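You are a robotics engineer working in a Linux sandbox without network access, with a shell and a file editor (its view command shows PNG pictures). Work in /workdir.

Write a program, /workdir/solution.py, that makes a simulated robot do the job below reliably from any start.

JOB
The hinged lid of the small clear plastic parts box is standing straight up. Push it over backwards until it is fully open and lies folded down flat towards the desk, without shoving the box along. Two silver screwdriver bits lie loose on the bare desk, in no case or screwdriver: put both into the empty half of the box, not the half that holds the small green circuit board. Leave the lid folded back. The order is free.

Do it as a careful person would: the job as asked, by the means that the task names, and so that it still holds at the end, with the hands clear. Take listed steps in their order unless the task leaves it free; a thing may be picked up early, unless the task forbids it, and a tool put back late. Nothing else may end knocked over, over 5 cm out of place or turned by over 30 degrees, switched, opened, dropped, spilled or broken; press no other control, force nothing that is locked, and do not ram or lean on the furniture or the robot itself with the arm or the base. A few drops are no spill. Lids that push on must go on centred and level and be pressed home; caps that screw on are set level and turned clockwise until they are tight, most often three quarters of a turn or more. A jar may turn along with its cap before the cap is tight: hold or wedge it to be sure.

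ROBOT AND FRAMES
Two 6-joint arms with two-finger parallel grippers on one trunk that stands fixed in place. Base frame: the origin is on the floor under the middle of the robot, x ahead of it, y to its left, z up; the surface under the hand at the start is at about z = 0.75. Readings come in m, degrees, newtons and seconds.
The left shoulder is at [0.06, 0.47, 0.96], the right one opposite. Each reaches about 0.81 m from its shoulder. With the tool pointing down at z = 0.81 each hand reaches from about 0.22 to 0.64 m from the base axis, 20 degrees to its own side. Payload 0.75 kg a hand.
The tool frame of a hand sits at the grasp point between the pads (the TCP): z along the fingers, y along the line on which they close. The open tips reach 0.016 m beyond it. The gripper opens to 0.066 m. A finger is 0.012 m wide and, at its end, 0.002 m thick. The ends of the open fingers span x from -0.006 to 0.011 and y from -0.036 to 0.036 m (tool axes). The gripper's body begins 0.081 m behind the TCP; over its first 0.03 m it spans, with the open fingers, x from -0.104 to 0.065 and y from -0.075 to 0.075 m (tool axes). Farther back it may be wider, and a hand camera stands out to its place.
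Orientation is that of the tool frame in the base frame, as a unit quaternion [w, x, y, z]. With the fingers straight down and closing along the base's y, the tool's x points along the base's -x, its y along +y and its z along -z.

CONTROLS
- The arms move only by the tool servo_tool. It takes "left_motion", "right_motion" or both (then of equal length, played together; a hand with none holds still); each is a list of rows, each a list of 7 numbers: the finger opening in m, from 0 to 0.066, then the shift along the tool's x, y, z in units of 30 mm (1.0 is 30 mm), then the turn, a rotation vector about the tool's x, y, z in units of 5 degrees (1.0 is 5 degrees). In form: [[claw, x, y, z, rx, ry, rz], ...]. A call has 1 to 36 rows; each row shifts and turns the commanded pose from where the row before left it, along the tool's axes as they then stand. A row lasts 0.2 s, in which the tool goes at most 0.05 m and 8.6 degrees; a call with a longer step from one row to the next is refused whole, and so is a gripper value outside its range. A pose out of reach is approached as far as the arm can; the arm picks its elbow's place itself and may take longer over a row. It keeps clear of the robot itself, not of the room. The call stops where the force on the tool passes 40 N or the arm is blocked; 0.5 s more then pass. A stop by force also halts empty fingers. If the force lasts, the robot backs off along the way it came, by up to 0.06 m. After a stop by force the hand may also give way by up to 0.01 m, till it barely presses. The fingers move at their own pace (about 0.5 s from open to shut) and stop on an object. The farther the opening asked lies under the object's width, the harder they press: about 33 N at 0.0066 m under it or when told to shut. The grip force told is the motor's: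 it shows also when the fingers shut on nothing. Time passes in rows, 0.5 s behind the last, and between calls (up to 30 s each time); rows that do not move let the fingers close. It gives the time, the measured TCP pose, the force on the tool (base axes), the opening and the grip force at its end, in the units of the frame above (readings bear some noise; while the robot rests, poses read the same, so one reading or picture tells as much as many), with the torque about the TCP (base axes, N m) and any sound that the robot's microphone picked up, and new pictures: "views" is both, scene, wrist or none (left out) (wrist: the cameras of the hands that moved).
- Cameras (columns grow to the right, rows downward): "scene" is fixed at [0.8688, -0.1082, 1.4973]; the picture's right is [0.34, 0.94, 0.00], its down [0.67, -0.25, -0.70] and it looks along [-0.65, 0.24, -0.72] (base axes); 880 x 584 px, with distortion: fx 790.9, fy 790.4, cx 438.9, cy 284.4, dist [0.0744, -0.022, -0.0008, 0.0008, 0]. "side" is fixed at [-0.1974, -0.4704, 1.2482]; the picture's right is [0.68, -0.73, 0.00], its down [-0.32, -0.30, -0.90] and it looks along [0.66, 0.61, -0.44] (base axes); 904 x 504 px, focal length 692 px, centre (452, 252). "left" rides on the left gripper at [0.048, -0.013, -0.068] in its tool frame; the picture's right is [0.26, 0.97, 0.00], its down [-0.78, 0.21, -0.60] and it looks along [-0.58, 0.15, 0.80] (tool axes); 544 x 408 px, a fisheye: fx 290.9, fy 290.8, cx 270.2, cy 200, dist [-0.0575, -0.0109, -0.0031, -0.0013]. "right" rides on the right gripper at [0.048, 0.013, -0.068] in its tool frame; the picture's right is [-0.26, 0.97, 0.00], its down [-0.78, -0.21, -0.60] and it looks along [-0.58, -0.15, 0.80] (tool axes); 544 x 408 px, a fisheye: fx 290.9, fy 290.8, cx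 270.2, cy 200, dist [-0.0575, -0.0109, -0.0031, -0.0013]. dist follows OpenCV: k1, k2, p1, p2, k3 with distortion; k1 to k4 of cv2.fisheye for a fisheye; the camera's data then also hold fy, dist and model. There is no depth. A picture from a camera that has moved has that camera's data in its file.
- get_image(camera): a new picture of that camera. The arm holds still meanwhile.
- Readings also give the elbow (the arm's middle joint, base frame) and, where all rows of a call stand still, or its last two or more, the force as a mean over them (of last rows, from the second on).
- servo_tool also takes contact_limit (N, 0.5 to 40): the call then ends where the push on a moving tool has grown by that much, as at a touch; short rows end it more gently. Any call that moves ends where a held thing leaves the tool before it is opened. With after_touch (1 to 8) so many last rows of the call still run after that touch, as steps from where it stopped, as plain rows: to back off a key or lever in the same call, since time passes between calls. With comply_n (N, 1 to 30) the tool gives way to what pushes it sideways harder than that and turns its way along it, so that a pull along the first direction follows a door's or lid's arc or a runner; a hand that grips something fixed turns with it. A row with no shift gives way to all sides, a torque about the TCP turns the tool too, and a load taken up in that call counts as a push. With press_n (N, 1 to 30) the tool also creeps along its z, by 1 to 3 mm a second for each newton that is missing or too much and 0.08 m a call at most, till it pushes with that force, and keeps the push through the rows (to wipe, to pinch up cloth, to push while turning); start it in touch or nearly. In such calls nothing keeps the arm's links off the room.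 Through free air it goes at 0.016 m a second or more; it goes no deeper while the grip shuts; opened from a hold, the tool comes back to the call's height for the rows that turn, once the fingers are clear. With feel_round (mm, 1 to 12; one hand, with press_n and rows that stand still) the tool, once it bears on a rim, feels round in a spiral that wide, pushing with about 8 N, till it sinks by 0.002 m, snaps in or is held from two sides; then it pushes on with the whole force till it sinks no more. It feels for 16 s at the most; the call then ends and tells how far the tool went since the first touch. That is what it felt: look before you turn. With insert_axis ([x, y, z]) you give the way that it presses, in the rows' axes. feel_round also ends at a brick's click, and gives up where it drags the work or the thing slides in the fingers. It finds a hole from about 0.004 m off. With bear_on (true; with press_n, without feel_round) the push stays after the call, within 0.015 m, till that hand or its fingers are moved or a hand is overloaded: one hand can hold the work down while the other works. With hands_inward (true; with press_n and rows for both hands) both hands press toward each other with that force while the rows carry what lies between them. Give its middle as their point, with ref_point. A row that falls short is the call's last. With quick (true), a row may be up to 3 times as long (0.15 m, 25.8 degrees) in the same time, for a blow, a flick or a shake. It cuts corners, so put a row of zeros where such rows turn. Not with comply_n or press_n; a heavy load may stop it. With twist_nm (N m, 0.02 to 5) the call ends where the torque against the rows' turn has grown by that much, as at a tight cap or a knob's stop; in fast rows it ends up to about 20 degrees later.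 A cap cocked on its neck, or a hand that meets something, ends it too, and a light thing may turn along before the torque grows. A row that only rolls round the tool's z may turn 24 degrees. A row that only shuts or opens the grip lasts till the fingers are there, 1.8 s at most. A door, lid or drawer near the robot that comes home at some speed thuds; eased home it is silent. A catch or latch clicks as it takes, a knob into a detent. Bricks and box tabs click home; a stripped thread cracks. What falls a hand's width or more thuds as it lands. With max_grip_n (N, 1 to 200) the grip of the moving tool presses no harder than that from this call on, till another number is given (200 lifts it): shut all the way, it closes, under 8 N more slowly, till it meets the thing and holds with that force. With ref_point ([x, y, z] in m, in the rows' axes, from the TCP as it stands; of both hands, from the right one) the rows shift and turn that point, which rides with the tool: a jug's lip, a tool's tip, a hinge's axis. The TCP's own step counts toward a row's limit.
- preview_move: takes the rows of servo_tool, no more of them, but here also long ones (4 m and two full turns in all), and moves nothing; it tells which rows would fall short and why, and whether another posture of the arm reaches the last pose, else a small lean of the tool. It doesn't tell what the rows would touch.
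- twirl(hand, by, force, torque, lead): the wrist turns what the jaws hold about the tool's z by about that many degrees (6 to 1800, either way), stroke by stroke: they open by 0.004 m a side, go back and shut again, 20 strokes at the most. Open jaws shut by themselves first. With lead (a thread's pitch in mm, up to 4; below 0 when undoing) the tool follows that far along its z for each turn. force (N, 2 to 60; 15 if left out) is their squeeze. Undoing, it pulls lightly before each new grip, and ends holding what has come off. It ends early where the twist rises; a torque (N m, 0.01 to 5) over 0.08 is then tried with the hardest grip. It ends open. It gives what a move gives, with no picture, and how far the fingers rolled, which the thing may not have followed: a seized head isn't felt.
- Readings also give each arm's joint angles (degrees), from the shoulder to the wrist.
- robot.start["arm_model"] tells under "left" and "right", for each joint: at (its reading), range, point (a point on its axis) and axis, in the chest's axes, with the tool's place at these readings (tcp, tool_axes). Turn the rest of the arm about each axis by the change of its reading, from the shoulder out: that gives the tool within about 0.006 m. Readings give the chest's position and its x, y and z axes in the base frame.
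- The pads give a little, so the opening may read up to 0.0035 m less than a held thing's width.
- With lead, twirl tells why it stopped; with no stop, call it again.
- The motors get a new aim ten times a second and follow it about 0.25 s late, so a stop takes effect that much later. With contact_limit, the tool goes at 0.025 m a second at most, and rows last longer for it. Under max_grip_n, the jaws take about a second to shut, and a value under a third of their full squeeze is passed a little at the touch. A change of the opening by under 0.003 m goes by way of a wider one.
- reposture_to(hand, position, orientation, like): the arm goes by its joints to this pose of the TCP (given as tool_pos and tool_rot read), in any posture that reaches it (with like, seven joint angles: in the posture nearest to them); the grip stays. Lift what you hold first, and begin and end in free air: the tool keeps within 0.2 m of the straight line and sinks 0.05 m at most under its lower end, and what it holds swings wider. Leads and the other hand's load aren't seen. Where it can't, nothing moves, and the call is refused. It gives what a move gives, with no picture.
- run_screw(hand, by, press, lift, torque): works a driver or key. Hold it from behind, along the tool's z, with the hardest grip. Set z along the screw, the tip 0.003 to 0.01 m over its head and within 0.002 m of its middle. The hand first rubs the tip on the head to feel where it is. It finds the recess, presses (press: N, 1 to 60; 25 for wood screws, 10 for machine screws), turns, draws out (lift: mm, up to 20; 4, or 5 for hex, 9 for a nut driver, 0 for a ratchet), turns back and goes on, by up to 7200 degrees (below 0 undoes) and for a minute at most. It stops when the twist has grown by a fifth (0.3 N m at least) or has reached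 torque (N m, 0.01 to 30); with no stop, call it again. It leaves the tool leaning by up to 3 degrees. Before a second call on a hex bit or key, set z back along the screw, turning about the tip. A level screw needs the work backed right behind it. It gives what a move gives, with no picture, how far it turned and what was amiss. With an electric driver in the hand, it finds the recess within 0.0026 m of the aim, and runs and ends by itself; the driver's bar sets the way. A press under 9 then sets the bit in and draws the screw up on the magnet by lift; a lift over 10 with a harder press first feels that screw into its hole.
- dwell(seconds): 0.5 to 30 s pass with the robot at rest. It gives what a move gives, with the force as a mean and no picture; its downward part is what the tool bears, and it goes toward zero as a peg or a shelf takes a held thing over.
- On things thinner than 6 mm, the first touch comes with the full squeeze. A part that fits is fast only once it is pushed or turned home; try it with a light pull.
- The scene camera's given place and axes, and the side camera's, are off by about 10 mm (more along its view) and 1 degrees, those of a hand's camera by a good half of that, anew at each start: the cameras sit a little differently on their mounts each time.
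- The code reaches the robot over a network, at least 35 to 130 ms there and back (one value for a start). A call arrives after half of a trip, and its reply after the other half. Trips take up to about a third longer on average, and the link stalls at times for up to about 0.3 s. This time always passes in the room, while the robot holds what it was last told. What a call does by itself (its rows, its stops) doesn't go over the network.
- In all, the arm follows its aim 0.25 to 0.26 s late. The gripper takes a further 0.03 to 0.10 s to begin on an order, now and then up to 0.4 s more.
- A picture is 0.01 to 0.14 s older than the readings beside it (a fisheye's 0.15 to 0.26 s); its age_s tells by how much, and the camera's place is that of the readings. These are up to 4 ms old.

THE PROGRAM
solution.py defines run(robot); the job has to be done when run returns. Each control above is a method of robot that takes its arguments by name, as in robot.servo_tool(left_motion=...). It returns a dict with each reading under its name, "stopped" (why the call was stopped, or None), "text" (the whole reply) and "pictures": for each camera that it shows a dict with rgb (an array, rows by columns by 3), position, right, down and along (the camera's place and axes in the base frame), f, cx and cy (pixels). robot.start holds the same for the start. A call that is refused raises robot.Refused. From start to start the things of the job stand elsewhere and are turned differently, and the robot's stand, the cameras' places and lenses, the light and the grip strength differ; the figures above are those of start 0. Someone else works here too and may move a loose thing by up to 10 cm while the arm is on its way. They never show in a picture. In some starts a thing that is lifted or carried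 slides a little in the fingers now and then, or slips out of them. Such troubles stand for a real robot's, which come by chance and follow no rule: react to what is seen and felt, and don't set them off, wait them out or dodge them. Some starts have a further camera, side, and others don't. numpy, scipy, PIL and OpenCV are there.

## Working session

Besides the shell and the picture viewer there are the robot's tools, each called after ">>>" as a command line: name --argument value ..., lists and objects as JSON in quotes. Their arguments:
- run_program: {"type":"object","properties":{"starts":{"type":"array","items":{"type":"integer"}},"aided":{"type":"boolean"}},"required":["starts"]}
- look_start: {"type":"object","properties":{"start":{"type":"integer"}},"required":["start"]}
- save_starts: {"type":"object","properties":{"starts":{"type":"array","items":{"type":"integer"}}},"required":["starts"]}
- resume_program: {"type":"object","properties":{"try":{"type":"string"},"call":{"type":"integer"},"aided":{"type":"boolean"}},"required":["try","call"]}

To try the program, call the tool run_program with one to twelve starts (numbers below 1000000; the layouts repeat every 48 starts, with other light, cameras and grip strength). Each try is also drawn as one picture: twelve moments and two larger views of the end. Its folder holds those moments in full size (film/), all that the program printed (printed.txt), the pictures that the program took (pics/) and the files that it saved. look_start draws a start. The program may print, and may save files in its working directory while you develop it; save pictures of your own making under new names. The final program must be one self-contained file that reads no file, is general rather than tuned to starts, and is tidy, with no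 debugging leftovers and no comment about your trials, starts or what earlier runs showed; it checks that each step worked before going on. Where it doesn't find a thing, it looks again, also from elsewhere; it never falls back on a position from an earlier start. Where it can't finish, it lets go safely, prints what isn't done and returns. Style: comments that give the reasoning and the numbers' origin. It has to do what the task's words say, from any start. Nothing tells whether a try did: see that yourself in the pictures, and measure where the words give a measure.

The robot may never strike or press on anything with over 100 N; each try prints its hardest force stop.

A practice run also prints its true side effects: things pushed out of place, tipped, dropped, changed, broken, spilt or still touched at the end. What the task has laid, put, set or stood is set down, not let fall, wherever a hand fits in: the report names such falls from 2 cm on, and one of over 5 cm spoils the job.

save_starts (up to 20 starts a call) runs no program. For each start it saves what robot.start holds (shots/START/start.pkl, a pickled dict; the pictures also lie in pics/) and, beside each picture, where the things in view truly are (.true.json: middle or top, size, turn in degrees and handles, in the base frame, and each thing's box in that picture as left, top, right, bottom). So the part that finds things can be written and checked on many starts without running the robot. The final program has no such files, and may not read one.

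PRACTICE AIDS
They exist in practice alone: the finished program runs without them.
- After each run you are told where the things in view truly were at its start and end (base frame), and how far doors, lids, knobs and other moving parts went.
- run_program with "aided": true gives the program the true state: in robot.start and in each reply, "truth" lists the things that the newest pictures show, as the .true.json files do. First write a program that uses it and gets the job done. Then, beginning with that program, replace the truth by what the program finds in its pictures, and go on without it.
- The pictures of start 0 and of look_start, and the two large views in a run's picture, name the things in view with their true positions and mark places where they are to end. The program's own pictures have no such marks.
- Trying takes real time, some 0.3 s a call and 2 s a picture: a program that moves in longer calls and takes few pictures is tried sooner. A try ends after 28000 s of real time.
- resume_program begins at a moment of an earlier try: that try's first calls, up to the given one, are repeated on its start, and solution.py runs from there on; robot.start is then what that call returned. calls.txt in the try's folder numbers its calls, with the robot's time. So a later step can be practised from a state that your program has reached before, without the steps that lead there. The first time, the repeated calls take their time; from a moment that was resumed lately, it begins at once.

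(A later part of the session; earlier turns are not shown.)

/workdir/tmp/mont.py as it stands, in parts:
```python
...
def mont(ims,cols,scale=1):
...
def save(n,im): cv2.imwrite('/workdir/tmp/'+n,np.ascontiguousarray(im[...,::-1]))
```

```bash
cd /workdir && ls && ls runs | tail -15 && diff solution.py tmp/solution_v7.py && echo same && cat runs/029_start408/printed.txt && cat runs/029_start408/calls.txt | head -80 && ls runs/029_start408/pics | head -100
```

```text
__pycache__
build.py
cam.py
crops.py
err.py
final.py
fr.py
fr2.py
g.py
lay.py
lib0.py
pics
runs
shots
solution.py
src
start0
summ.py
tmp
027_start916
027_start924
028_start1843
029_start1160
029_start1471
029_start1506
029_start1542
029_start1619
029_start1668
029_start1775
029_start408
029_start432
029_start445
029_start510
029_start935
same
Setback: the box is no longer where it was.
Setback: the box is no longer where it was.
Setback: the box is no longer where it was.
Done: the lid lies flat and both bits are in the box.
1 2.1 s servo_tool
2 5.1 s servo_tool
3 5.3 s get_image
4 7.3 s servo_tool
5 7.4 s get_image
6 9.4 s servo_tool
7 9.4 s get_image
8 11.4 s servo_tool
9 11.5 s get_image
10 13.9 s servo_tool
11 14.0 s get_image
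12 15.8 s servo_tool
13 15.8 s get_image
14 17.8 s servo_tool
15 17.9 s get_image
16 19.9 s servo_tool
17 20.0 s get_image
18 23.6 s servo_tool
19 25.8 s servo_tool
20 25.9 s get_image
21 27.9 s servo_tool
22 28.0 s get_image
23 30.0 s servo_tool
24 30.1 s get_image
25 32.1 s servo_tool
26 32.1 s get_image
27 34.6 s servo_tool
28 34.6 s get_image
29 36.4 s servo_tool
30 36.5 s get_image
31 38.5 s servo_tool
32 38.6 s get_image
33 40.6 s servo_tool
34 40.7 s get_image
35 45.7 s servo_tool
36 45.8 s get_image
37 47.4 s servo_tool
38 47.5 s get_image
39 51.7 s servo_tool
40 51.8 s get_image
41 53.4 s servo_tool
42 53.5 s get_image
43 55.1 s servo_tool
44 55.2 s get_image
45 59.6 s servo_tool
46 59.7 s get_image
47 61.3 s servo_tool
48 61.4 s get_image
49 63.3 s servo_tool
50 65.3 s servo_tool
51 69.9 s servo_tool
52 71.4 s servo_tool
53 72.4 s servo_tool
54 73.4 s servo_tool
55 74.4 s servo_tool
56 75.4 s servo_tool
57 76.4 s servo_tool
58 77.3 s servo_tool
59 80.1 s servo_tool
60 81.9 s servo_tool
61 82.0 s get_image
62 83.6 s servo_tool
63 83.7 s get_image
64 89.1 s servo_tool
65 89.2 s get_image
66 90.8 s servo_tool
67 92.8 s servo_tool
68 92.8 s get_image
69 94.5 s servo_tool
70 94.6 s get_image
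71 96.0 s servo_tool
72 96.1 s get_image
73 98.3 s servo_tool
74 99.3 s servo_tool
75 100.3 s servo_tool
76 101.2 s servo_tool
77 102.2 s servo_tool
78 102.3 s get_image
79 103.9 s servo_tool
80 106.1 s servo_tool
000_left.json
000_left.png
000_right.json
000_right.png
000_scene.json
000_scene.png
000_side.json
000_side.png
004_left.json
004_left.png
006_left.json
006_left.png
008_left.json
008_left.png
011_left.json
011_left.png
013_left.json
013_left.png
015_left.json
015_left.png
018_left.json
018_left.png
020_left.json
020_left.png
024_right.json
024_right.png
026_right.json
026_right.png
029_right.json
029_right.png
031_right.json
031_right.png
033_right.json
033_right.png
036_right.json
036_right.png
038_right.json
038_right.png
040_right.json
040_right.png
043_right.json
043_right.png
045_right.json
045_right.png
048_right.json
048_right.png
050_right.json
050_right.png
052_right.json
052_right.png
055_right.json
055_right.png
057_right.json
057_right.png
073_right.json
073_right.png
076_right.json
076_right.png
079_right.json
079_right.png
082_right.json
082_right.png
085_right.json
085_right.png
087_right.json
087_right.png
094_right.json
094_right.png
105_right.json
105_right.png
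114_right.json
114_right.png
120_right.json
120_right.png
133_right.json
133_right.png
138_left.json
138_left.png
142_left.json
142_left.png
144_left.json
144_left.png
146_left.json
146_left.png
154_left.json
154_left.png
162_left.json
162_left.png
164_left.json
164_left.png
167_left.json
167_left.png
169_left.json
169_left.png
173_left.json
173_left.png
175_left.json
175_left.png
178_left.json
178_left.png
```

```bash
cd /workdir && cat src/p5_job.py
```

```text
from p4_plan import *
# ---8<---

PUSH_RADIUS = 0.058                          # far out on the lid, where least force is needed, yet short of its edge
CERTAIN = 1.0                                # the quality of a lead where the fingers have been at a bit
LID_TIPPED = 60.0                            # leaning forward so far, the lid leaves room for the hand behind it

# From z = 0.9 a hand camera has a clear view of 0.14 by 0.4 m, from 0.05 m behind the fingers on (left side).
SURVEY_SPOTS = np.array([(0.25, 0.28), (0.36, 0.28), (0.47, 0.28), (0.57, 0.26),
                         (0.56, 0.1), (0.47, 0.08), (0.36, 0.08), (0.25, 0.08)])
SURVEY_CHANGES = [((0.0, 0.0), 0.0), ((0.04, -0.04), -40.0), ((0.02, 0.02), 40.0)]      # shift and heading, in turn


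class Job:
    """Looks, does the next thing that is still to be done, and looks again."""

    def __init__(self, robot):
        self.robot = robot
        self.arms = [Arm(robot, "left"), Arm(robot, "right")]
        self.box = self.desk = None
        self.lid = self.expected = LID_UP    # the lid's angle as last measured, and where it has been pushed to since
        self.leads = []                      # loose bits seen from afar, the clearest first
        self.misses = []                     # the poses of grasps that brought nothing up
        self.inside = []                     # the bits last seen in the empty half, by their distance from the divider
        self.folds = self.delivered = 0
        self.surveys = self.vain_surveys = 0

    # ---- looking

    def use(self, arm):
        for other in self.arms:
            if other is not arm:
                other.park()

    def box_arm(self):
        return min(self.arms, key=lambda arm: apart(arm.shoulder, self.box.hinge))

    def look(self, arm):
        return arm.trued(View(arm.picture(), arm.axes @ arm.mount), arm.tip)

    def survey(self):
        """Both hands go over the desk: finds the box, the loose bits and the bare wood."""
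        (shift, yaw), shots = SURVEY_CHANGES[self.surveys % len(SURVEY_CHANGES)], []
        self.surveys += 1
        for arm in self.arms:
            self.use(arm)
            side, taken = np.sign(arm.shoulder[1]), []
            for x, y in SURVEY_SPOTS + shift:
                arm.travel(np.array([x, side * y, 0.9]), side * yaw)
                taken.append((arm.picture(), arm.tip, arm.axes))
            if arm.mount is None:
                arm.mount = finger_shift([picture for picture, _, _ in taken], arm.tcp, arm.axes)
            if arm.mount is None:
                raise Trouble(f"the {arm.side} camera doesn't show its fingertips")
            shots += [Shot(arm, View(picture, axes @ arm.mount), tip, axes) for picture, tip, axes in taken]
        views = [shot.arm.trued(shot.view, shot.tip) for shot in shots]
        boxes = [(np.linalg.norm(box.board - view.place), box) for view in views if (box := find_box(view))]
        self.box = min(boxes, key=lambda pair: pair[0])[1] if boxes else self.box_from_afar()
        self.desk = Desk(shots, self.box)
        self.note([bit for view in views for bit in loose_bits(view, self.box)
                   if np.linalg.norm(bit.place - view.place) < 0.31])

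    def box_from_afar(self):
        box = find_box(View(self.robot.get_image(camera="scene")["pictures"]["scene"]))
        if box is None:
            self.desk = None                 # calls for a new survey
            raise Trouble("the box is not in sight")
        return box

    def facing_lid(self, arm):
        """The heading across the hinge, backwards if the wrist can roll that far."""
        backwards = self.box.yaw + 90
        return backwards if abs(wrap(backwards - arm.bearing(self.box.hinge))) < 150 else backwards + 180

    def over_box(self, arm):
        """Brings the hand over the box and finds the box from there."""
        self.use(arm)
        for _ in range(4):
            before = self.box
            # The picture ends 0.05 m short of the fingers, so a hand that faces forwards has to stand over the lid.
            yaw = self.facing_lid(arm)
            v = -0.032 if unit(yaw) @ before.v > 0 else 0.035 if self.expected > 120 else -0.005
            arm.hover(before.point(0.0, v, DESK), yaw)
            view = self.look(arm)
            box = find_box(view)
            self.box = box or self.box_from_afar()
            if box and box.matches(before):
                return view
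        self.desk = None
        raise Trouble("the box doesn't show from above")

    def inspect(self, arm):
        """Measures the box's place and the lid's angle.

        The hand is tilted by up to 6 degrees against its readings, which shifts the board by 14 mm from up
        here, and by more from higher up. The tilt is the turn that makes the two heights agree.
        """
        low, low_tip = self.over_box(arm), arm.tip
        arm.move(low_tip - 0.065 * arm.axes[:, 2])
        high = self.look(arm)
        again = find_box(high)
        if again is None or not again.matches(self.box):
            raise Trouble("the box doesn't show in the same place twice")
        sights = [(low, low_tip, self.box.board), (high, arm.tip, again.board)]

        def board_places(tilt):
            turn = Rotation.from_rotvec([*tilt, 0.0])
            return [view.turned(tip, turn).at_level(tip + turn.apply(board - tip), BOARD_Z)
                    for view, tip, board in sights]

        tilt = least_squares(lambda tilt: np.subtract(*board_places(tilt))[:2], [0.0, 0.0], bounds=(-0.15, 0.15)).x
        arm.tilt = arm.tilt + Rotation.from_euler("z", -arm.bearing(arm.tip), degrees=True).apply([*tilt, 0.0])
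        views = [view.turned(tip, Rotation.from_rotvec([*tilt, 0.0])) for view, tip, _ in sights]
        self.box = align_box(views, find_box(views[0]) or Box(board_places(tilt)[0], self.box.yaw))
        self.lid = self.expected = lid_angle(views, self.box, self.expected)
        self.desk = Desk(self.desk.shots, self.box)      # the tilt had shifted the map too

    def look_inside(self, arm):
        """Counts the bits in the empty half from close by; once more if one is missing, as a shadow may hide it."""
        for beyond, distance in ((0.014, 0.085), (0.035, 0.115)):        # the camera sees what is short of the fingers
            spot = self.box.empty_half + beyond * unit(yaw_and_lean(arm.axes)[0])
            arm.move(spot - distance * arm.axes[:, 2], step=0.012, via=[at_height(arm.tip, max(arm.tip[2], CARRY))])
            view = self.look(arm)
            self.inside = bits_inside(view, find_box(view) or self.box)
            if len(self.inside) >= self.delivered:
                break

    def note(self, bits):
        """Adds sightings to the leads. The hands' tilt errors put the same bit up to 3 cm apart in two pictures."""
        for bit in sorted(bits, key=lambda bit: -bit.quality):
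            if self.worth_trying(bit) and all(apart(bit.place, lead.place) > 0.03 for lead in self.leads):
                self.leads.append(bit)
        self.leads.sort(key=lambda lead: -lead.quality)

    def failed_yaws(self, bit):
        return [miss.yaw for miss in self.misses if apart(miss.tip, bit.place) < 0.02]

    def worth_trying(self, bit):
        """It lies on bare wood and hasn't kept escaping the fingers. Most faint sightings are mere glints."""
        return (self.desk.gap(bit.place[None])[0] > 0 and bit.place[0] > self.desk.edge - 0.02
                and len(self.failed_yaws(bit)) < (6 if bit.quality > 0.09 else 2))

    def bits_near(self, view, point, radius):
        """The loose bits round a point, the clearest first."""
        bits = loose_bits(view, self.box)
        return [bit for bit in bits if apart(bit.place, point) < radius and self.worth_trying(bit)]

    # ---- the lid

    def lid_down(self):
        """Flat, or pressed down three times over: more strokes won't change what the pictures make of it."""
        return self.lid >= FOLDED or (self.folds >= 3 and self.lid > 135)

    def stroke(self, arm, path):
        """Comes down at the path's start with shut fingers and follows it slowly."""
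        yaw = self.facing_lid(arm)
        options = [Pose(path[-1], yaw, lean, (pitch / 6) ** 2 + (roll / 8) ** 2)
                   for lean, pitch, roll in leans(yaw, range(-27, 28, 3), range(-27, 28, 3))]
        pose = best_pose(arm, options, 0.0, self.desk, lambda points: np.ones(len(points)))
        if pose is None:
            raise Trouble("the lid is out of reach")
        arm.travel(at_height(path[0], TRAVEL), pose.yaw, pose.lean, opening=0.0)
        arm.move(path[0], pose.yaw, pose.lean, step=0.012)
        arm.move(path[-1], pose.yaw, pose.lean, step=0.006, via=path[1:-1])

    def arc(self, start, end):
        """The fingertips' way round the hinge, led in from 35 mm off. They touch the lid 7 mm from their middle."""
        box, sense = self.box, np.sign(end - start)
        points = [box.hinge + PUSH_RADIUS * box.along_lid(angle) - sense * 0.007 * np.sin(np.radians(angle)) * box.v
                  for angle in np.linspace(start, end, 16)]
        return [points[0] - sense * 0.03 * box.v] + points

    def fold_lid(self, arm):
        """Round the hinge till just short of its stop, then straight down, 2 mm more for the readings' error."""
        *path, _, _, end = self.arc(min(self.lid, 145.0), LID_FLAT)
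        self.stroke(arm, path + [end + 0.014 * UP])
        self.expected = LID_FLAT
        arm.move(end + 0.005 * UP, step=0.003)
        arm.lower(end[2] + arm.tip[2] - arm.lowest() - 0.002)
        self.folds += 1

    def tip_lid(self, arm):
        path = self.arc(self.lid, LID_TIPPED)
        self.stroke(arm, path + [path[-1] + 0.015 * self.box.v + 0.01 * UP])
        self.expected = LID_TIPPED

    def raise_lid(self, arm):
        """Stands a lid up that leans forward.

        Its edge meets the fingers' side and has to rise, at first by 0.6 of its way back. The fingers rise
        more steeply, so that their friction lifts it; else the two would jam and the box be shoved.
        """
        edge = self.box.hinge + LID_LENGTH * self.box.along_lid(self.lid)
        self.stroke(arm, [edge - 0.037 * self.box.v - 0.045 * UP, self.box.point(0.0, -0.003, HINGE_Z + 0.071)])
        self.expected = LID_UP

    def in_lids_way(self, arm, bit):
        """Whether the folded lid would lie over the bit, or so close beside it that it is hard to pick up."""
        if self.box.outside(bit.place, v_range=(0.0, LID_LENGTH)) > 0.05:
            return False
        pose = plan_grasp(arm, bit, self.desk, self.box, LID_FLAT)
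        return pose is None or pose.cost > 10 or self.box.outside(bit.place, v_range=(0.0, LID_LENGTH)) < 0.02

    def bit_behind_lid(self, arm):
        """The bit that is in the lid's way, or None. Looks from three places along the lid, which shows edge-on."""
        behind, seen = self.box.point(0.0, 0.045, DESK), []
        along = min((self.box.yaw, self.box.yaw + 180), key=lambda yaw: abs(wrap(yaw - arm.bearing(behind))))
        for shift in (-0.055, 0.0, 0.055):
            arm.hover(behind + shift * unit(along), along)
            seen += self.bits_near(self.look(arm), behind, 0.12)
        for bit in sorted(seen, key=lambda bit: -bit.quality):
            # A glint on something tall moves from picture to picture; the sightings of a bit add up.
            evidence = sum(other.quality for other in seen if apart(other.place, bit.place) < 0.008)
            known = any(lead.quality > 0.1 and apart(lead.place, bit.place) < 0.03 for lead in self.leads)
            if (evidence > 0.1 or known) and self.in_lids_way(arm, bit):
                return bit
        return None

    def open_lid(self):
        """One step towards the folded lid; the next one begins by measuring what came of it."""
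        arm = self.box_arm()
        self.inspect(arm)
        if self.lid_down():
            return
        bit = self.bit_behind_lid(arm)
        if bit is None:
            self.inspect(arm)
            (self.raise_lid if self.lid < 80 else self.fold_lid)(arm)
            return
        # A cost over 16, or a miss, means that the hand is squeezed between the lid and something else.
        now, tipped = (plan_grasp(arm, bit, self.desk, self.box, angle) for angle in (self.lid, LID_TIPPED))
        bearable = 0 if self.failed_yaws(bit) else 16
        if self.lid > 80 and tipped and (now is None or now.cost > max(bearable, tipped.cost + 4)):
            self.inspect(arm)
            self.tip_lid(arm)
        else:
            self.pick(arm, bit)

    # ---- the bits

    def pick(self, arm, bit):
        """Comes down over the bit, looking again on the way, and pinches its shank."""
        pose = plan_grasp(arm, bit, self.desk, self.box, self.lid, self.failed_yaws(bit))
        if pose is None:
            raise Trouble("the hand doesn't fit over the bit")
        self.leads = [bit] + [lead for lead in self.leads if apart(lead.place, bit.place) > 0.035]
        self.misses.append(pose)
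        arm.travel(at_height(bit.place, TRAVEL), pose.yaw, pose.lean, opening=0.03)
        # The hand's tilt error shifts what its camera sees by less and less as the fingertips come down to it.
        thickers = []
        for height in (0.075, 0.045, 0.022):
            arm.move(at_height(bit.place, DESK + height), pose.yaw, pose.lean, step=0.015)
            view = self.look(arm)
            if not thickers:
                bit = next(iter(self.bits_near(view, bit.place, 0.025)), bit)
            bit, thicker = trace_bit(view, bit)
            if bit is None:
                raise Trouble("the bit is no longer where it was")
            thickers.append(thicker)
        self.leads[0] = bit._replace(quality=CERTAIN)
        self.straddle(arm, bit, pose, 0.0045 * np.clip(np.mean(thickers[1:]) / 0.3, -1.0, 1.0))
        # Tilted fingers touch the desk with one tip only. Nearly shut, both come down to it, and they must
        # stay there while they pinch: above the hexagon's corners they would slide off it.
        arm.grip(0.008)
        if arm.force[2] < 10.0:              # more than the joints' friction: they bear on the desk as it is
            arm.lower(arm.tip[2] - 0.002)
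        arm.grip(PINCH)
        if arm.holds():
            arm.rise(CARRY)
        if not arm.holds():
            arm.grip(0.012)
            raise Trouble("the fingers missed the bit")
        self.misses.pop()
        self.leads.pop(0)

    def straddle(self, arm, bit, pose, to_shank):
        """Stands the open fingers on the desk either side of the shank, whose middle is `to_shank` along the bit."""
        arm.opening = 0.02 + 0.012 * abs(np.sin(np.radians(pose.yaw - bit.axis)))
        aim = bit.place + to_shank * unit(bit.axis)
        for last in (False, False, True):
            arm.move(at_height(aim, DESK + 0.007), pose.yaw, pose.lean, step=0.003, via=[at_height(aim, DESK + 0.016)])
            arm.lower(DESK - 0.008)
            if arm.lowest() > DESK + 0.008:
                raise Trouble("a finger came down on something beside the bit")
            # Height readings are off by up to 4 mm, which shifts the slanting view as much. Now the desk is known.
            seen, _ = trace_bit(self.look(arm), bit._replace(place=at_height(bit.place, arm.lowest() + 0.002)))
            if seen is None or seen.quality < 0.7 or last:       # a poor fit means that a finger hides part of it
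                return
            # Tilted along the bit, the fingertips bite nearer their low corner.
            bite = arm.tip - 0.005 * arm.axes[2, 0] * arm.axes[:, 0]
            bit, miss = seen, at_height(seen.place + to_shank * unit(seen.axis) - bite, 0.0)
            if abs(miss @ unit(bit.axis)) < 0.003 and abs(miss @ unit(bit.axis + 90)) < 0.005:
                return
            aim = aim + miss
            arm.move(at_height(arm.tip, DESK + 0.016), pose.yaw, pose.lean, step=0.006)

    def fetch(self, lead):
        """Checks a lead from right above, with the arm that has the shortest reach to it and to the box."""
        able = [arm for arm in self.arms if apart(arm.shoulder, lead.place) < FARTHEST + 0.02]
        if not able:
            return
        arm = min(able, key=lambda arm: max(apart(arm.shoulder, lead.place), apart(arm.shoulder, self.box.empty_half)))
        self.use(arm)
        # Tall things stand at the desk's ends; the camera sees 0.15 m to either side.
        spot = np.clip(lead.place, [0.0, -0.31, 0.0], [1.0, 0.31, 1.0])
        arm.hover(spot, arm.bearing(spot))
        view = self.look(arm)
        box = find_box(view) or self.box
        if not box.matches(self.box):        # someone has moved it
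            self.box = box
        bits = self.bits_near(view, lead.place, 0.13)
        self.note(bits)
        bit = next((bit for bit in bits if apart(bit.place, lead.place) < 0.04), None)
        if bit is None and lead.quality == CERTAIN:
            bit = next(filter(self.worth_trying, bits_by_clutter(view, box, lead.place)), None)
        if bit:
            self.pick(arm, bit)
        elif lead.quality == CERTAIN and self.lid_down() and box.outside(lead.place) < 0.03:
            self.over_box(arm)               # it may have slipped out of the fingers into the box
            self.look_inside(arm)
            self.delivered += len(self.inside) > self.delivered

    def carry(self, arm, pose):
        way, low = self.desk.way(arm, arm.tip, pose.tip, self.box, self.lid)
        low = low and not any(apart(point, bump) < 0.04 for point in way for bump in arm.bumps)
        height = CARRY if low else TRAVEL
        arm.rise(height)
        way = [at_height(point, height) for point in way]
        arm.move(way[-1], pose.yaw, pose.lean, step=0.016, via=way[:-1])
        if not low:
            arm.move(at_height(pose.tip, CARRY), pose.yaw, pose.lean, step=0.016)
        if not arm.holds():
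            raise Trouble("the bit slipped out")

    def set_down(self, arm, pose):
        """Down by feel, and open in two stages, so that the bit is neither let fall nor flicked."""
        arm.move(pose.tip + 0.005 * UP, pose.yaw, pose.lean, step=0.004, via=[pose.tip + 0.028 * UP])
        arm.lower(pose.tip[2] - 0.009)
        if self.box.outside(pose.tip) < 0:   # fingers that press on the light box would drag it as they open
            arm.relax()
        if not arm.holds():
            raise Trouble("the bit slipped out")
        arm.grip(0.007)
        arm.grip(0.011)
        self.vain_surveys = 0

    def lay_aside(self, arm):
        """On the bare desk, out of the lid's way, where the arm that is nearer the box can take the bit up again."""
        taker = min(self.arms, key=lambda arm: apart(arm.shoulder, self.box.empty_half))
        pose = plan_stopover(arm, taker, self.desk, self.box, self.lid)
        if pose is None:
            raise Trouble("there is no free spot for the bit")
        self.carry(arm, pose)
        self.set_down(arm, pose)
        self.leads.insert(0, Bit(at_height(pose.tip, BIT_Z), pose.yaw, CERTAIN))

    def box_from_close(self, arm):
        """The box as this hand sees it in this posture; leaning, the hand is up to 35 mm from where it is read."""
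        for _ in range(4):
            box = find_box(self.look(arm))
            if box and box.matches(self.box, 0.04):
                return box
            arm.move(arm.tip + arm.axes @ [0.008, 0.0, -0.015], step=0.012)      # moves glare and the picture's edge
        self.over_box(arm)
        raise Trouble("the box is no longer where it was")

    def put_in_box(self, arm, pose):
        """Stops over the empty half to find the box once more, then sets the bit down on its floor."""
        ahead = unit(pose.yaw)               # the board is in view when the fingers point 5 mm beyond its middle
        beyond = 0.005 - (CARRY - BOARD_Z) * np.tan(np.radians(pose.lean @ ahead[:2]))
        self.carry(arm, pose._replace(tip=self.box.point(0.026, -0.038, CARRY) + beyond * ahead))
        self.box = self.box_from_close(arm)
        pose = plan_place(arm, self.desk, self.box, self.inside)
        if pose is None:
            return self.lay_aside(arm)
        self.set_down(arm, pose)
        self.delivered += 1
        self.look_inside(arm)

    def deliver(self, arm):
        pose = plan_place(arm, self.desk, self.box, self.inside) if self.lid_down() else None
        try:
            if pose:
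                self.put_in_box(arm, pose)
            else:
                self.lay_aside(arm)
        except Trouble:
            if not arm.holds():
                self.leads.insert(0, Bit(at_height(arm.tip, BIT_Z), 0.0, CERTAIN))
            raise

    # ---- the whole job

    def step(self):
        """Does the next thing; False when nothing is left to do. The lid comes first: it is in the hands' way."""
        holder = next((arm for arm in self.arms if arm.holds()), None)
        if self.desk is None:
            self.survey()
        elif holder:
            self.deliver(holder)
        elif not self.lid_down():
            self.open_lid()
        elif min(self.delivered, len(self.inside)) >= 2:
            self.inspect(self.box_arm())     # the hands have been close by the lid since it was measured
            return not self.lid_down()
        elif self.leads:
            self.fetch(self.leads.pop(0))
        elif self.vain_surveys < (1 if max(self.delivered, len(self.inside)) >= 2 else len(SURVEY_CHANGES)):
            self.vain_surveys += 1
            self.survey()
        else:
            return False
        return True

    def attempt(self, action, *arguments):
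        """The action's result, or None if it went wrong."""
        try:
            return action(*arguments)
        except (Trouble, self.robot.Refused) as trouble:
            print(f"Setback: {trouble}.")
            return None

    def let_go(self, arm):
        """A bit that is still in the hand is lowered onto whatever lies below it."""
        if arm.holds():
            arm.lower(DESK - 0.006)
            arm.grip(0.011)

    def work(self):
        for _ in range(50):                  # the job takes 5 to 14 steps; the rest are for false leads and retries
            if self.attempt(self.step) is False or sum(len(arm.bumps) for arm in self.arms) > 5:
                break
        for arm in self.arms:
            self.attempt(self.let_go, arm)
            self.attempt(arm.park)
        undone = [] if self.lid >= FOLDED else ["the lid doesn't show as folded flat"]
        if min(self.delivered, len(self.inside)) < 2:
            undone.append(f"of the two bits, {self.delivered} went into the box and {len(self.inside)} show there")
        print(f"Not done: {'; '.join(undone)}." if undone else "Done: the lid lies flat and both bits are in the box.")


def run(robot):
    Job(robot).work()
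```

```bash
cd /workdir && cat src/p3_find.py | sed -n 1,220p; cat tmp/e9.py; cat tmp/mont.py; cat tmp/chk.py
```

```text
from p2_view import *
from collections import namedtuple
from scipy.ndimage import maximum_filter1d
# ---8<---

BIT_Z = DESK + 0.002                         # a bit is a 4 mm hexagon, 26 mm long
BOARD_Z = DESK + 0.005                       # the board measures 44 by 48 mm
FLOOR_Z = DESK + 0.002                       # the box measures 126 by 74 by 22 mm
HINGE_Z = DESK + 0.023
BOX_HALF, BOX_DEPTH, LID_LENGTH = 0.063, 0.075, 0.077
LID_UP, LID_FLAT = 95.0, 170.0               # degrees from shut; the hinge stops at 170
FOLDED = 159.0                               # from above, the pictures give a flat lid's angle to about 10 degrees
SLIDES = np.arange(-0.003, 0.0031, 0.0005)[:, None, None]        # an edge is sought 3 mm to either side of its place

Bit = namedtuple("Bit", "place axis quality")


class Box:
    """The box's own frame: u along the hinge towards the empty half, v backwards, from the hinge's middle."""

    def __init__(self, board, yaw):
        self.board, self.yaw = board, yaw
        self.u, self.v = unit(yaw), unit(yaw + 90)
        self.hinge = at_height(board + 0.031 * self.u + 0.038 * self.v, HINGE_Z)
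        self.empty_half = self.point(0.03, -0.038, FLOOR_Z)

    def point(self, u, v, z):
        return at_height(self.hinge + u * self.u + v * self.v, z)

    def matches(self, other, within=0.025):
        """The same box unmoved, but for the errors of the hands' readings."""
        return apart(self.board, other.board) < within and abs(wrap(self.yaw - other.yaw)) < 20

    def local(self, points):
        return np.moveaxis((points - self.hinge) @ np.array([self.u, self.v, UP]).T, -1, 0)

    def along_lid(self, angle):
        return -np.cos(np.radians(angle)) * self.v + np.sin(np.radians(angle)) * UP

    def outside(self, points, u_range=(-BOX_HALF, BOX_HALF), v_range=(-BOX_DEPTH, 0.0)):
        """Distance, seen from above, from a rectangle of this frame (the box's body); negative inside it."""
        u, v, _ = self.local(points)
        du, dv = (np.maximum(low - x, x - high) for x, (low, high) in ((u, u_range), (v, v_range)))
        return np.hypot(np.maximum(du, 0), np.maximum(dv, 0)) + np.minimum(np.maximum(du, dv), 0)

    def from_lid(self, points, angle):
        """Distance from the lid or from the space under it, which a hand that comes from above can't get to."""
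        (u, v, z), (back, up) = self.local(points), self.along_lid(angle) @ np.array([self.v, UP]).T
        z = np.maximum(z, up * np.clip(v / (back + 1e-9), 0.0, LID_LENGTH))
        along = np.clip(v * back + z * up, 0.0, LID_LENGTH)
        return np.sqrt(np.maximum(np.abs(u) - BOX_HALF, 0.0) ** 2 + (v - along * back) ** 2 + (z - along * up) ** 2)

    def clearance(self, points, angle):
        """Distance from the walls, the divider and the lid at this angle."""
        level = np.minimum(np.abs(self.outside(points)), self.outside(points, (0.0, 0.0)))
        return np.minimum(np.hypot(level, np.maximum(points[..., 2] - HINGE_Z, 0.0)), self.from_lid(points, angle))

    def hides(self, view, point, margin):
        """Whether the line of sight to a point on the desk runs through the box, whose hinges look like bits."""
        return min(self.outside(view.at_level(point, z)) for z in np.linspace(BIT_Z, HINGE_Z, 4)) < margin


def find_box(view):
    """The box, placed by its green board, or None. The plastic itself hardly shows."""
    points = view.field(BOARD_Z)
    _, greenness, _, brightness = view.sample(points).transpose(2, 0, 1)
    best, best_fill = None, 0.92             # green parts of the drone fill less of their bounding rectangle
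    for level in (0.12, 0.18, 0.26):         # glare and the clear lid wash the green out, from 0.6 down to 0.25
        mask = ((greenness > level) & (brightness > 25)).astype(np.uint8)
        mask = cv2.morphologyEx(mask, cv2.MORPH_OPEN, np.ones((3, 3)))
        for contour in cv2.findContours(mask, cv2.RETR_EXTERNAL, cv2.CHAIN_APPROX_SIMPLE)[0]:
            (column, row), size, angle = cv2.minAreaRect(contour)
            if min(size) < 38 or max(size) > 55:
                continue
            place = points[0, 0] + [row * 0.001, column * 0.001, 0.0]
            patch = view.sample(grid(place, (0.03, 0.03), 0.001, BOARD_Z, -angle))[..., 1]
            board, border = patch[10:-10, 10:-10], np.r_[patch[0], patch[-1], patch[:, 0], patch[:, -1]]
            # The end with the holes and the amber tape is the least green, and points at the empty half.
            ends = [end.mean() for end in (board[-15:, 8:-8], board[8:-8, -15:], board[:15, 8:-8], board[8:-8, :15])]
            green = np.percentile(board, 75)
            fill = cv2.contourArea(cv2.convexHull(contour)) / np.prod(size)
            if fill > best_fill and np.median(border) < 0.3 * green and np.diff(np.sort(ends))[0] > 0.12 * green:
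                best, best_fill = Box(place, wrap(90 * np.argmin(ends) - angle)), fill
    return best


def grey_excess(layers):
    """How much greyer than its surroundings each point of a 1 mm grid is."""
    grey = np.where(layers[..., 3] < 1, 0.4, layers[..., 0])
    ground = cv2.medianBlur(np.clip(grey * 250 + 100, 0, 255).astype(np.uint8), 21) / 250.0 - 0.4
    return cv2.GaussianBlur(grey - np.minimum(ground, 0.15), (0, 0), 0.8)


def find_bits(view):
    """Steel-grey strips of a bit's size with bare wood all round, the clearest first."""
    points = view.field(BIT_Z)
    layers = view.sample(points)
    excess, found = grey_excess(layers), []
    for level in (0.04, 0.06, 0.09, 0.13, 0.18):
        _, labels, boxes, _ = cv2.connectedComponentsWithStats((excess > level).astype(np.uint8))
        for label in np.flatnonzero((boxes[:, 4] > 35) & (boxes[:, 2:4].max(axis=1) < 37)):
            left, top, wide, high = boxes[label, :4]
            window = np.s_[max(top - 8, 0):top + high + 8, max(left - 8, 0):left + wide + 8]
            blob = labels[window] == label
            gap = cv2.distanceTransform((~blob).astype(np.uint8), cv2.DIST_L2, 3)
            ring = (gap > 2.5) & (gap < 7)
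            spots, near = points[window][blob], layers[window]
            axis = np.linalg.eigh(np.cov(spots[:, :2].T))[1][:, 1]
            length = np.ptp(spots[:, :2] @ axis) * 1000 + 1
            width = blob.sum() / length
            peak, clutter = np.percentile(excess[window][blob], 90), np.percentile(excess[window][ring], 95)
            # Sizes count at about half the peak, less any glint. Black things are grey too, but far darker than wood.
            if (0.25 * min(peak, 0.2) < level < 0.62 * peak and 17 < length < 34 and width < 7 and clutter < 0.45 * peak
                    and near[ring, 2].mean() > 0.85 and near[blob, 3].mean() > 0.72 * near[ring, 3].mean()):
                quality = min(peak, 0.22) - 2.5 * max(clutter, 0) - 0.006 * abs(length - 26) - 0.02 * max(width - 5, 0)
                found.append(Bit(spots.mean(axis=0), heading(axis), quality))
    bits = []
    for bit in sorted(found, key=lambda bit: -bit.quality):
        if bit.quality > 0.02 and all(apart(bit.place, other.place) > 0.008 for other in bits):
            bits.append(bit)
    return bits


def loose_bits(view, box):
    """The bits that lie on the desk, outside the box; the box is taken from this same picture if it shows it."""
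    here = find_box(view)
    return [bit for bit in find_bits(view) if not (here or box).hides(view, bit.place, 0.007 if here else 0.015)]


def trace_bit(view, bit):
    """Finds a bit again from close by, within 8 mm of where it was. Returns it and its thick end, or (None, 0).

    Only 15 mm of a bit are hexagon; the fingers can't hold the 2 mm neck. Glints make the neck look as grey
    as the shank, so the ends are told by how far apart their two edges lie: the shank's about 1 mm more.
    The thick end is given as that difference in mm, positive if it lies along the bit's heading.
    """
    step = 0.00025
    bar = cv2.GaussianBlur(np.pad(np.ones((105, 13), np.float32), 12), (0, 0), 2.0)
    fits = []
    for axis in bit.axis + np.arange(-12, 13, 3):
        points = grid(bit.place, (0.024, 0.0125), step, bit.place[2], axis)
        grey = view.sample(points)[..., 0]
        excess = np.clip(grey - np.median(grey), 0.0, 0.2)
        _, score, _, (column, row) = cv2.minMaxLoc(cv2.matchTemplate(excess, bar, cv2.TM_CCOEFF_NORMED))
        fits.append(Bit(points[row + bar.shape[0] // 2, column + bar.shape[1] // 2], axis, score))
    bit = max(fits, key=lambda fit: fit.quality)
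    brightness = view.sample(grid(bit.place, (0.012, 0.008), 0.001, bit.place[2], bit.axis))[..., 3]
    # Steel is as bright as the wood or brighter; a black pin of the same size has 0.6 of that.
    if bit.quality < 0.6 or brightness[:, 7:10].mean() < 0.72 * np.median(brightness):
        return None, 0.0
    red, _, blue = np.log(view.sample(grid(bit.place, (0.01, 0.0035), step, bit.place[2], bit.axis), view.rgb) + 6.0).T
    widths = []
    for end in (np.s_[:, :26], np.s_[:, -26:]):
        edges = np.diff(cv2.GaussianBlur((red - blue)[end], (9, 1), 2.0), axis=0) ** 2
        edges = (edges / (edges.max(axis=0) + 1e-12)).mean(axis=1)
        edges, across = np.maximum(edges - np.percentile(edges, 15), 1e-6), np.arange(len(edges)) * step * 1000
        widths.append(2 * np.average(np.abs(across - np.average(across, weights=edges)), weights=edges))
    return bit, widths[1] - widths[0]


def grey_strips(view, points, allowed, least):
    """Up to two strips that might be bits, on a 0.5 mm grid: for places where no ring of bare wood is to be had."""
    layers = view.sample(points)
    grey, brightness = layers[..., 0], layers[..., 3]
    excess = np.clip(grey - np.median(grey), 0.0, 0.2)
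    allowed = allowed & (cv2.erode(brightness, np.ones((5, 5))) > 0.45 * np.median(brightness))     # not a black lead
    # The box's edges show as grey lines too, but they run on for 35 mm and more.
    spread = cv2.dilate(excess, np.ones((3, 3)))
    excess -= np.minimum(excess, np.maximum(*(cv2.morphologyEx(spread, cv2.MORPH_OPEN, np.ones(shape))
                                              for shape in ((1, 71), (71, 1)))))
    found = []
    for _ in range(2):
        fits = []
        for angle in range(0, 180, 10):
            bar = cv2.fillConvexPoly(np.zeros((49, 49), np.float32),
                                     np.int32(np.round(cv2.boxPoints(((24, 24), (40, 2), angle)))), 1.0)
            strip = cv2.filter2D(excess, -1, bar / bar.sum())
            # A bit has clear ground on both sides: 4 mm off, or 8 mm off if the other bit lies against it.
            across = unit(angle + 90)[1::-1]
            sides = [np.minimum(*(np.roll(strip, np.int32(side * gap * across), (0, 1)) for gap in (8, 16)))
                     for side in (-1, 1)]
            _, score, _, spot = cv2.minMaxLoc((strip - np.maximum(*sides)) * allowed)
            fits.append((score, spot, angle))
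        score, spot, angle = max(fits)
        if score < least:
            break
        found.append(Bit(points[spot[::-1]], heading(points[0, 1] - points[0, 0]) - angle, score))
        cv2.fillConvexPoly(excess, np.int32(cv2.boxPoints((spot, (72, 12), angle))), 0.0)
    return found


def bits_inside(view, box):
    """How far from the divider each bit in the empty half lies, in a picture from above it."""
    points = grid(box.empty_half, (0.045, 0.05), 0.0005, FLOOR_Z + 0.002, box.yaw)
    floor = box.outside(points, (0.02, BOX_HALF - 0.02), (0.02 - BOX_DEPTH, -0.026)) < 0.018      # less its corners
    floor &= np.abs(box.local(view.at_level(points, HINGE_Z))[1]) > 0.005                           # and the hinge
    return [box.local(bit.place)[0] for bit in grey_strips(view, points, floor, 0.06)]


def bits_by_clutter(view, box, point):
    """Bits within 5 cm of a point that lie too close to something else for find_bits."""
    points = grid(point, (0.065, 0.065), 0.0005, BIT_Z, box.yaw)
    allowed = (np.linalg.norm(points - at_height(point, BIT_Z), axis=-1) < 0.05) & (box.outside(points) > 0.002)
    return grey_strips(view, points, allowed, 0.07)


def pale_lines(view):
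    """Thin lines that are paler and greyer than what lies beside them: the edges of the clear plastic."""
    shade = view.layers[..., 0] + 0.5 * np.log(view.layers[..., 3] + 20.0)
    return np.clip(cv2.GaussianBlur(shade, (0, 0), 0.7) - cv2.GaussianBlur(shade, (0, 0), 2.0), -0.03, 0.03)


def align_box(views, box):
    """Turns the box's frame to fit its rim. The small board gives the heading to 4 degrees: 6 mm at the lid's edge."""
    pictures, shares = [(view, pale_lines(view)) for view in views], np.linspace(-0.9, 0.9, 60)[None, :, None]

    def match(box):
        sides = [(BOX_HALF, box.u), (BOX_DEPTH / 2, box.v)]
        edges = [box.point(0.0, -BOX_DEPTH / 2, HINGE_Z) + sense * (out + SLIDES) * outward + shares * half * along
                 for (out, outward), (half, along) in (sides, sides[::-1]) for sense in (-1, 1)]
from data import *
import json,p3_find as F
from p3_find import *
P=loadrun('/workdir/runs/028_start1843')
q=next(p for p in P if p['cam']=='right' and 'inspect' in p['stack'])
tcp,R=q['pose'];C=np.array([q['pic'][k] for k in ('right','down','along')]).T
Rm=R.T@C;tm=R.T@(np.array(q['pic']['position'])-tcp);mount=q['mount']
def load(n):
    d=json.load(open(f'/workdir/runs/027_start1843/pics/{n:03d}_right.json'));d['rgb']=cv2.imread(f'/workdir/runs/027_start1843/pics/{n:03d}_right.png')[...,::-1]
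    C=np.array([d[k] for k in ('right','down','along')]).T;R=C@Rm.T;tcp=np.array(d['position'])-R@tm
    return View(d,R@mount),tcp+R@TIP
def inspect2(a,b):
    (low,lt),(high,ht)=a,b
    b0,b1=find_box(low),find_box(high)
    sights=[(low,lt,b0.board),(high,ht,b1.board)]
    def places(tilt):
        turn=Rotation.from_rotvec([*tilt,0.0])
        return [v.turned(t,turn).at_level(t+turn.apply(bd-t),BOARD_Z) for v,t,bd in sights]
    tilt=least_squares(lambda t:np.subtract(*places(t))[:2],[0.,0.],bounds=(-.15,.15)).x
    views=[v.turned(t,Rotation.from_rotvec([*tilt,0.])) for v,t,_ in sights]
    return views,find_box(views[0]),tilt
def draw(v,box,angles):
    im=np.ascontiguousarray(v.rgb.astype(np.uint8));im=cv2.resize(im,None,fx=2,fy=2)
    for a,c in angles:
        al=box.along_lid(a)
        for pt in [box.hinge+s*BOX_HALF*box.u+l*al for s in(-1,1) for l in (0,LID_LENGTH)]: cv2.circle(im,tuple(np.int32(v.pixels(pt)*2)),3,c,-1)
    for pt in [box.point(s*BOX_HALF,-BOX_DEPTH,HINGE_Z) for s in (-1,1)]: cv2.circle(im,tuple(np.int32(v.pixels(pt)*2)),3,(0,0,255),-1)
    return im[:520,200:900]
if __name__=='__main__':
    ims=[]
    for a,b in ((55,57),(74,76),(169,171),(173,175),(184,186),(199,201),(225,227),(250,252),(381,383)):
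        try:
            views,box,tilt=inspect2(load(a),load(b))
            ang=lid_angle(views,box,170)
            print(a,b,box.hinge.round(4),round(box.yaw,1),np.degrees(tilt).round(1),round(ang,1),load(a)[1].round(3),load(b)[1].round(3))
            if a in (169,199): ims+=[draw(v,box,[(170,(255,0,0)),(ang,(0,255,0))]) for v in views]
        except Exception as e: print(a,b,repr(e))
    save('a.png',mont(ims,2))
import pickle,sys,cv2,numpy as np
def mont(ims,cols,scale=1):
    ims=[cv2.resize(i,None,fx=scale,fy=scale,interpolation=cv2.INTER_AREA if scale<1 else cv2.INTER_CUBIC) for i in ims]
    h=max(i.shape[0] for i in ims);w=max(i.shape[1] for i in ims)
    rows=(len(ims)+cols-1)//cols
    o=np.zeros((rows*h,cols*w,3),np.uint8)
    for k,i in enumerate(ims):
        if i.ndim==2:i=np.dstack([i]*3)
        o[k//cols*h:k//cols*h+i.shape[0],k%cols*w:k%cols*w+i.shape[1]]=i
    return o
def save(n,im): cv2.imwrite('/workdir/tmp/'+n,np.ascontiguousarray(im[...,::-1]))
import numpy as np,sys
# start, top0(x,y,yaw), top1(x,y,yaw), flat(x,y), cross(x,y)
def chk(rows):
    for s,a,b,f,c in rows:
        u=np.array([np.cos(np.radians(b[2])),np.sin(np.radians(b[2]))]);v=np.array([-u[1],u[0]])
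        loc=[np.round(1000*np.array([(np.array(p)-b[:2])@u,(np.array(p)-b[:2])@v])) for p in (f,c)]
        ok=all(abs(l[0])<28 and abs(l[1])<32 for l in loc)
        print(s,'box moved %.0f mm, %d deg'%(1000*np.hypot(a[0]-b[0],a[1]-b[1]),(b[2]-a[2]+180)%360-180),'bits (mm from middle of empty half)',*loc,'OK' if ok else 'OUT')
```

```bash
cd /workdir && sed -n 80,260p runs/029_start408/calls.txt | tr '\n' ';' ; echo; ls runs/029_start408/pics/*.png | sed 's/.*\///' | tr '\n' ' '; ls runs/029_start408
```

```text
80 106.1 s servo_tool;81 107.1 s servo_tool;82 108.1 s servo_tool;83 109.1 s servo_tool;84 110.0 s servo_tool;85 111.0 s servo_tool;86 112.0 s servo_tool;87 112.1 s get_image;88 113.7 s servo_tool;89 115.9 s servo_tool;90 116.8 s servo_tool;91 117.8 s servo_tool;92 118.8 s servo_tool;93 119.8 s servo_tool;94 120.8 s servo_tool;95 120.9 s get_image;96 122.1 s servo_tool;97 124.0 s servo_tool;98 125.8 s servo_tool;99 129.6 s servo_tool;100 129.7 s get_image;101 133.4 s servo_tool;102 134.4 s servo_tool;103 135.3 s servo_tool;104 136.3 s servo_tool;105 137.3 s servo_tool;106 138.3 s servo_tool;107 139.3 s servo_tool;108 140.3 s servo_tool;109 141.3 s servo_tool;110 143.8 s servo_tool;111 143.9 s get_image;112 146.0 s servo_tool;113 150.4 s servo_tool;114 153.8 s servo_tool;115 153.9 s get_image;116 158.9 s servo_tool;117 160.7 s servo_tool;118 160.8 s get_image;119 162.4 s servo_tool;120 162.5 s get_image;121 163.9 s servo_tool;122 164.0 s get_image;123 166.2 s servo_tool;124 167.2 s servo_tool;125 168.2 s servo_tool;126 169.2 s servo_tool;127 170.1 s servo_tool;128 171.1 s servo_tool;129 171.2 s get_image;130 172.4 s servo_tool;131 173.4 s servo_tool;132 174.4 s servo_tool;133 175.6 s servo_tool;134 177.3 s servo_tool;135 184.3 s servo_tool;136 184.4 s get_image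;137 185.8 s servo_tool;138 185.9 s get_image;139 187.3 s servo_tool;140 187.3 s get_image;141 188.8 s servo_tool;142 188.8 s get_image;143 190.2 s servo_tool;144 192.2 s servo_tool;145 193.8 s servo_tool;146 193.9 s get_image;147 196.5 s servo_tool;148 196.6 s get_image;149 198.0 s servo_tool;150 198.1 s get_image;151 199.5 s servo_tool;152 199.6 s get_image;153 200.9 s servo_tool;154 201.0 s get_image;155 202.4 s servo_tool;156 204.4 s servo_tool;157 205.8 s servo_tool;158 205.9 s get_image;159 208.3 s servo_tool;160 208.4 s get_image;161 209.8 s servo_tool;162 209.9 s get_image;163 211.3 s servo_tool;164 211.4 s get_image;165 212.8 s servo_tool;166 212.8 s get_image;167 214.3 s servo_tool;168 216.3 s servo_tool;169 217.8 s servo_tool;170 217.9 s get_image;171 220.3 s servo_tool;172 220.4 s get_image;173 224.0 s servo_tool;174 225.1 s servo_tool;175 226.1 s servo_tool;176 227.1 s servo_tool;177 228.1 s servo_tool;178 229.0 s servo_tool;179 230.0 s servo_tool;180 231.0 s servo_tool;181 232.0 s servo_tool;182 234.6 s servo_tool;183 234.6 s get_image;184 236.9 s servo_tool;185 241.7 s servo_tool;186 245.5 s servo_tool;187 245.6 s get_image;188 247.2 s servo_tool;189 247.3 s get_image;190 251.3 s servo_tool;
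000_left.png 000_right.png 000_scene.png 000_side.png 004_left.png 006_left.png 008_left.png 011_left.png 013_left.png 015_left.png 018_left.png 020_left.png 024_right.png 026_right.png 029_right.png 031_right.png 033_right.png 036_right.png 038_right.png 040_right.png 043_right.png 045_right.png 048_right.png 050_right.png 052_right.png 055_right.png 057_right.png 073_right.png 076_right.png 079_right.png 082_right.png 085_right.png 087_right.png 094_right.png 105_right.png 114_right.png 120_right.png 133_right.png 138_left.png 142_left.png 144_left.png 146_left.png 154_left.png 162_left.png 164_left.png 167_left.png 169_left.png 173_left.png 175_left.png 178_left.png 180_left.png 182_left.png 186_left.png 188_left.png 191_left.png 193_left.png 195_left.png 199_left.png 201_left.png 213_left.png 218_right.png 220_right.png calls.txt
film
film.png
pics
printed.txt
solution.py
```

```bash
cd /workdir/tmp && python -c "
from mont import *
ims=[cv2.imread(f'/workdir/runs/029_start408/pics/{n:03d}_left.png')[...,::-1] for n in (162,164,167,169,173,175,178,180,182,199,201,213)]
for im,n in zip(ims,(162,164,167,169,173,175,178,180,182,199,201,213)): pass
save('a.png',mont(ims,4,0.8))
"
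```

```text
(no output)
```

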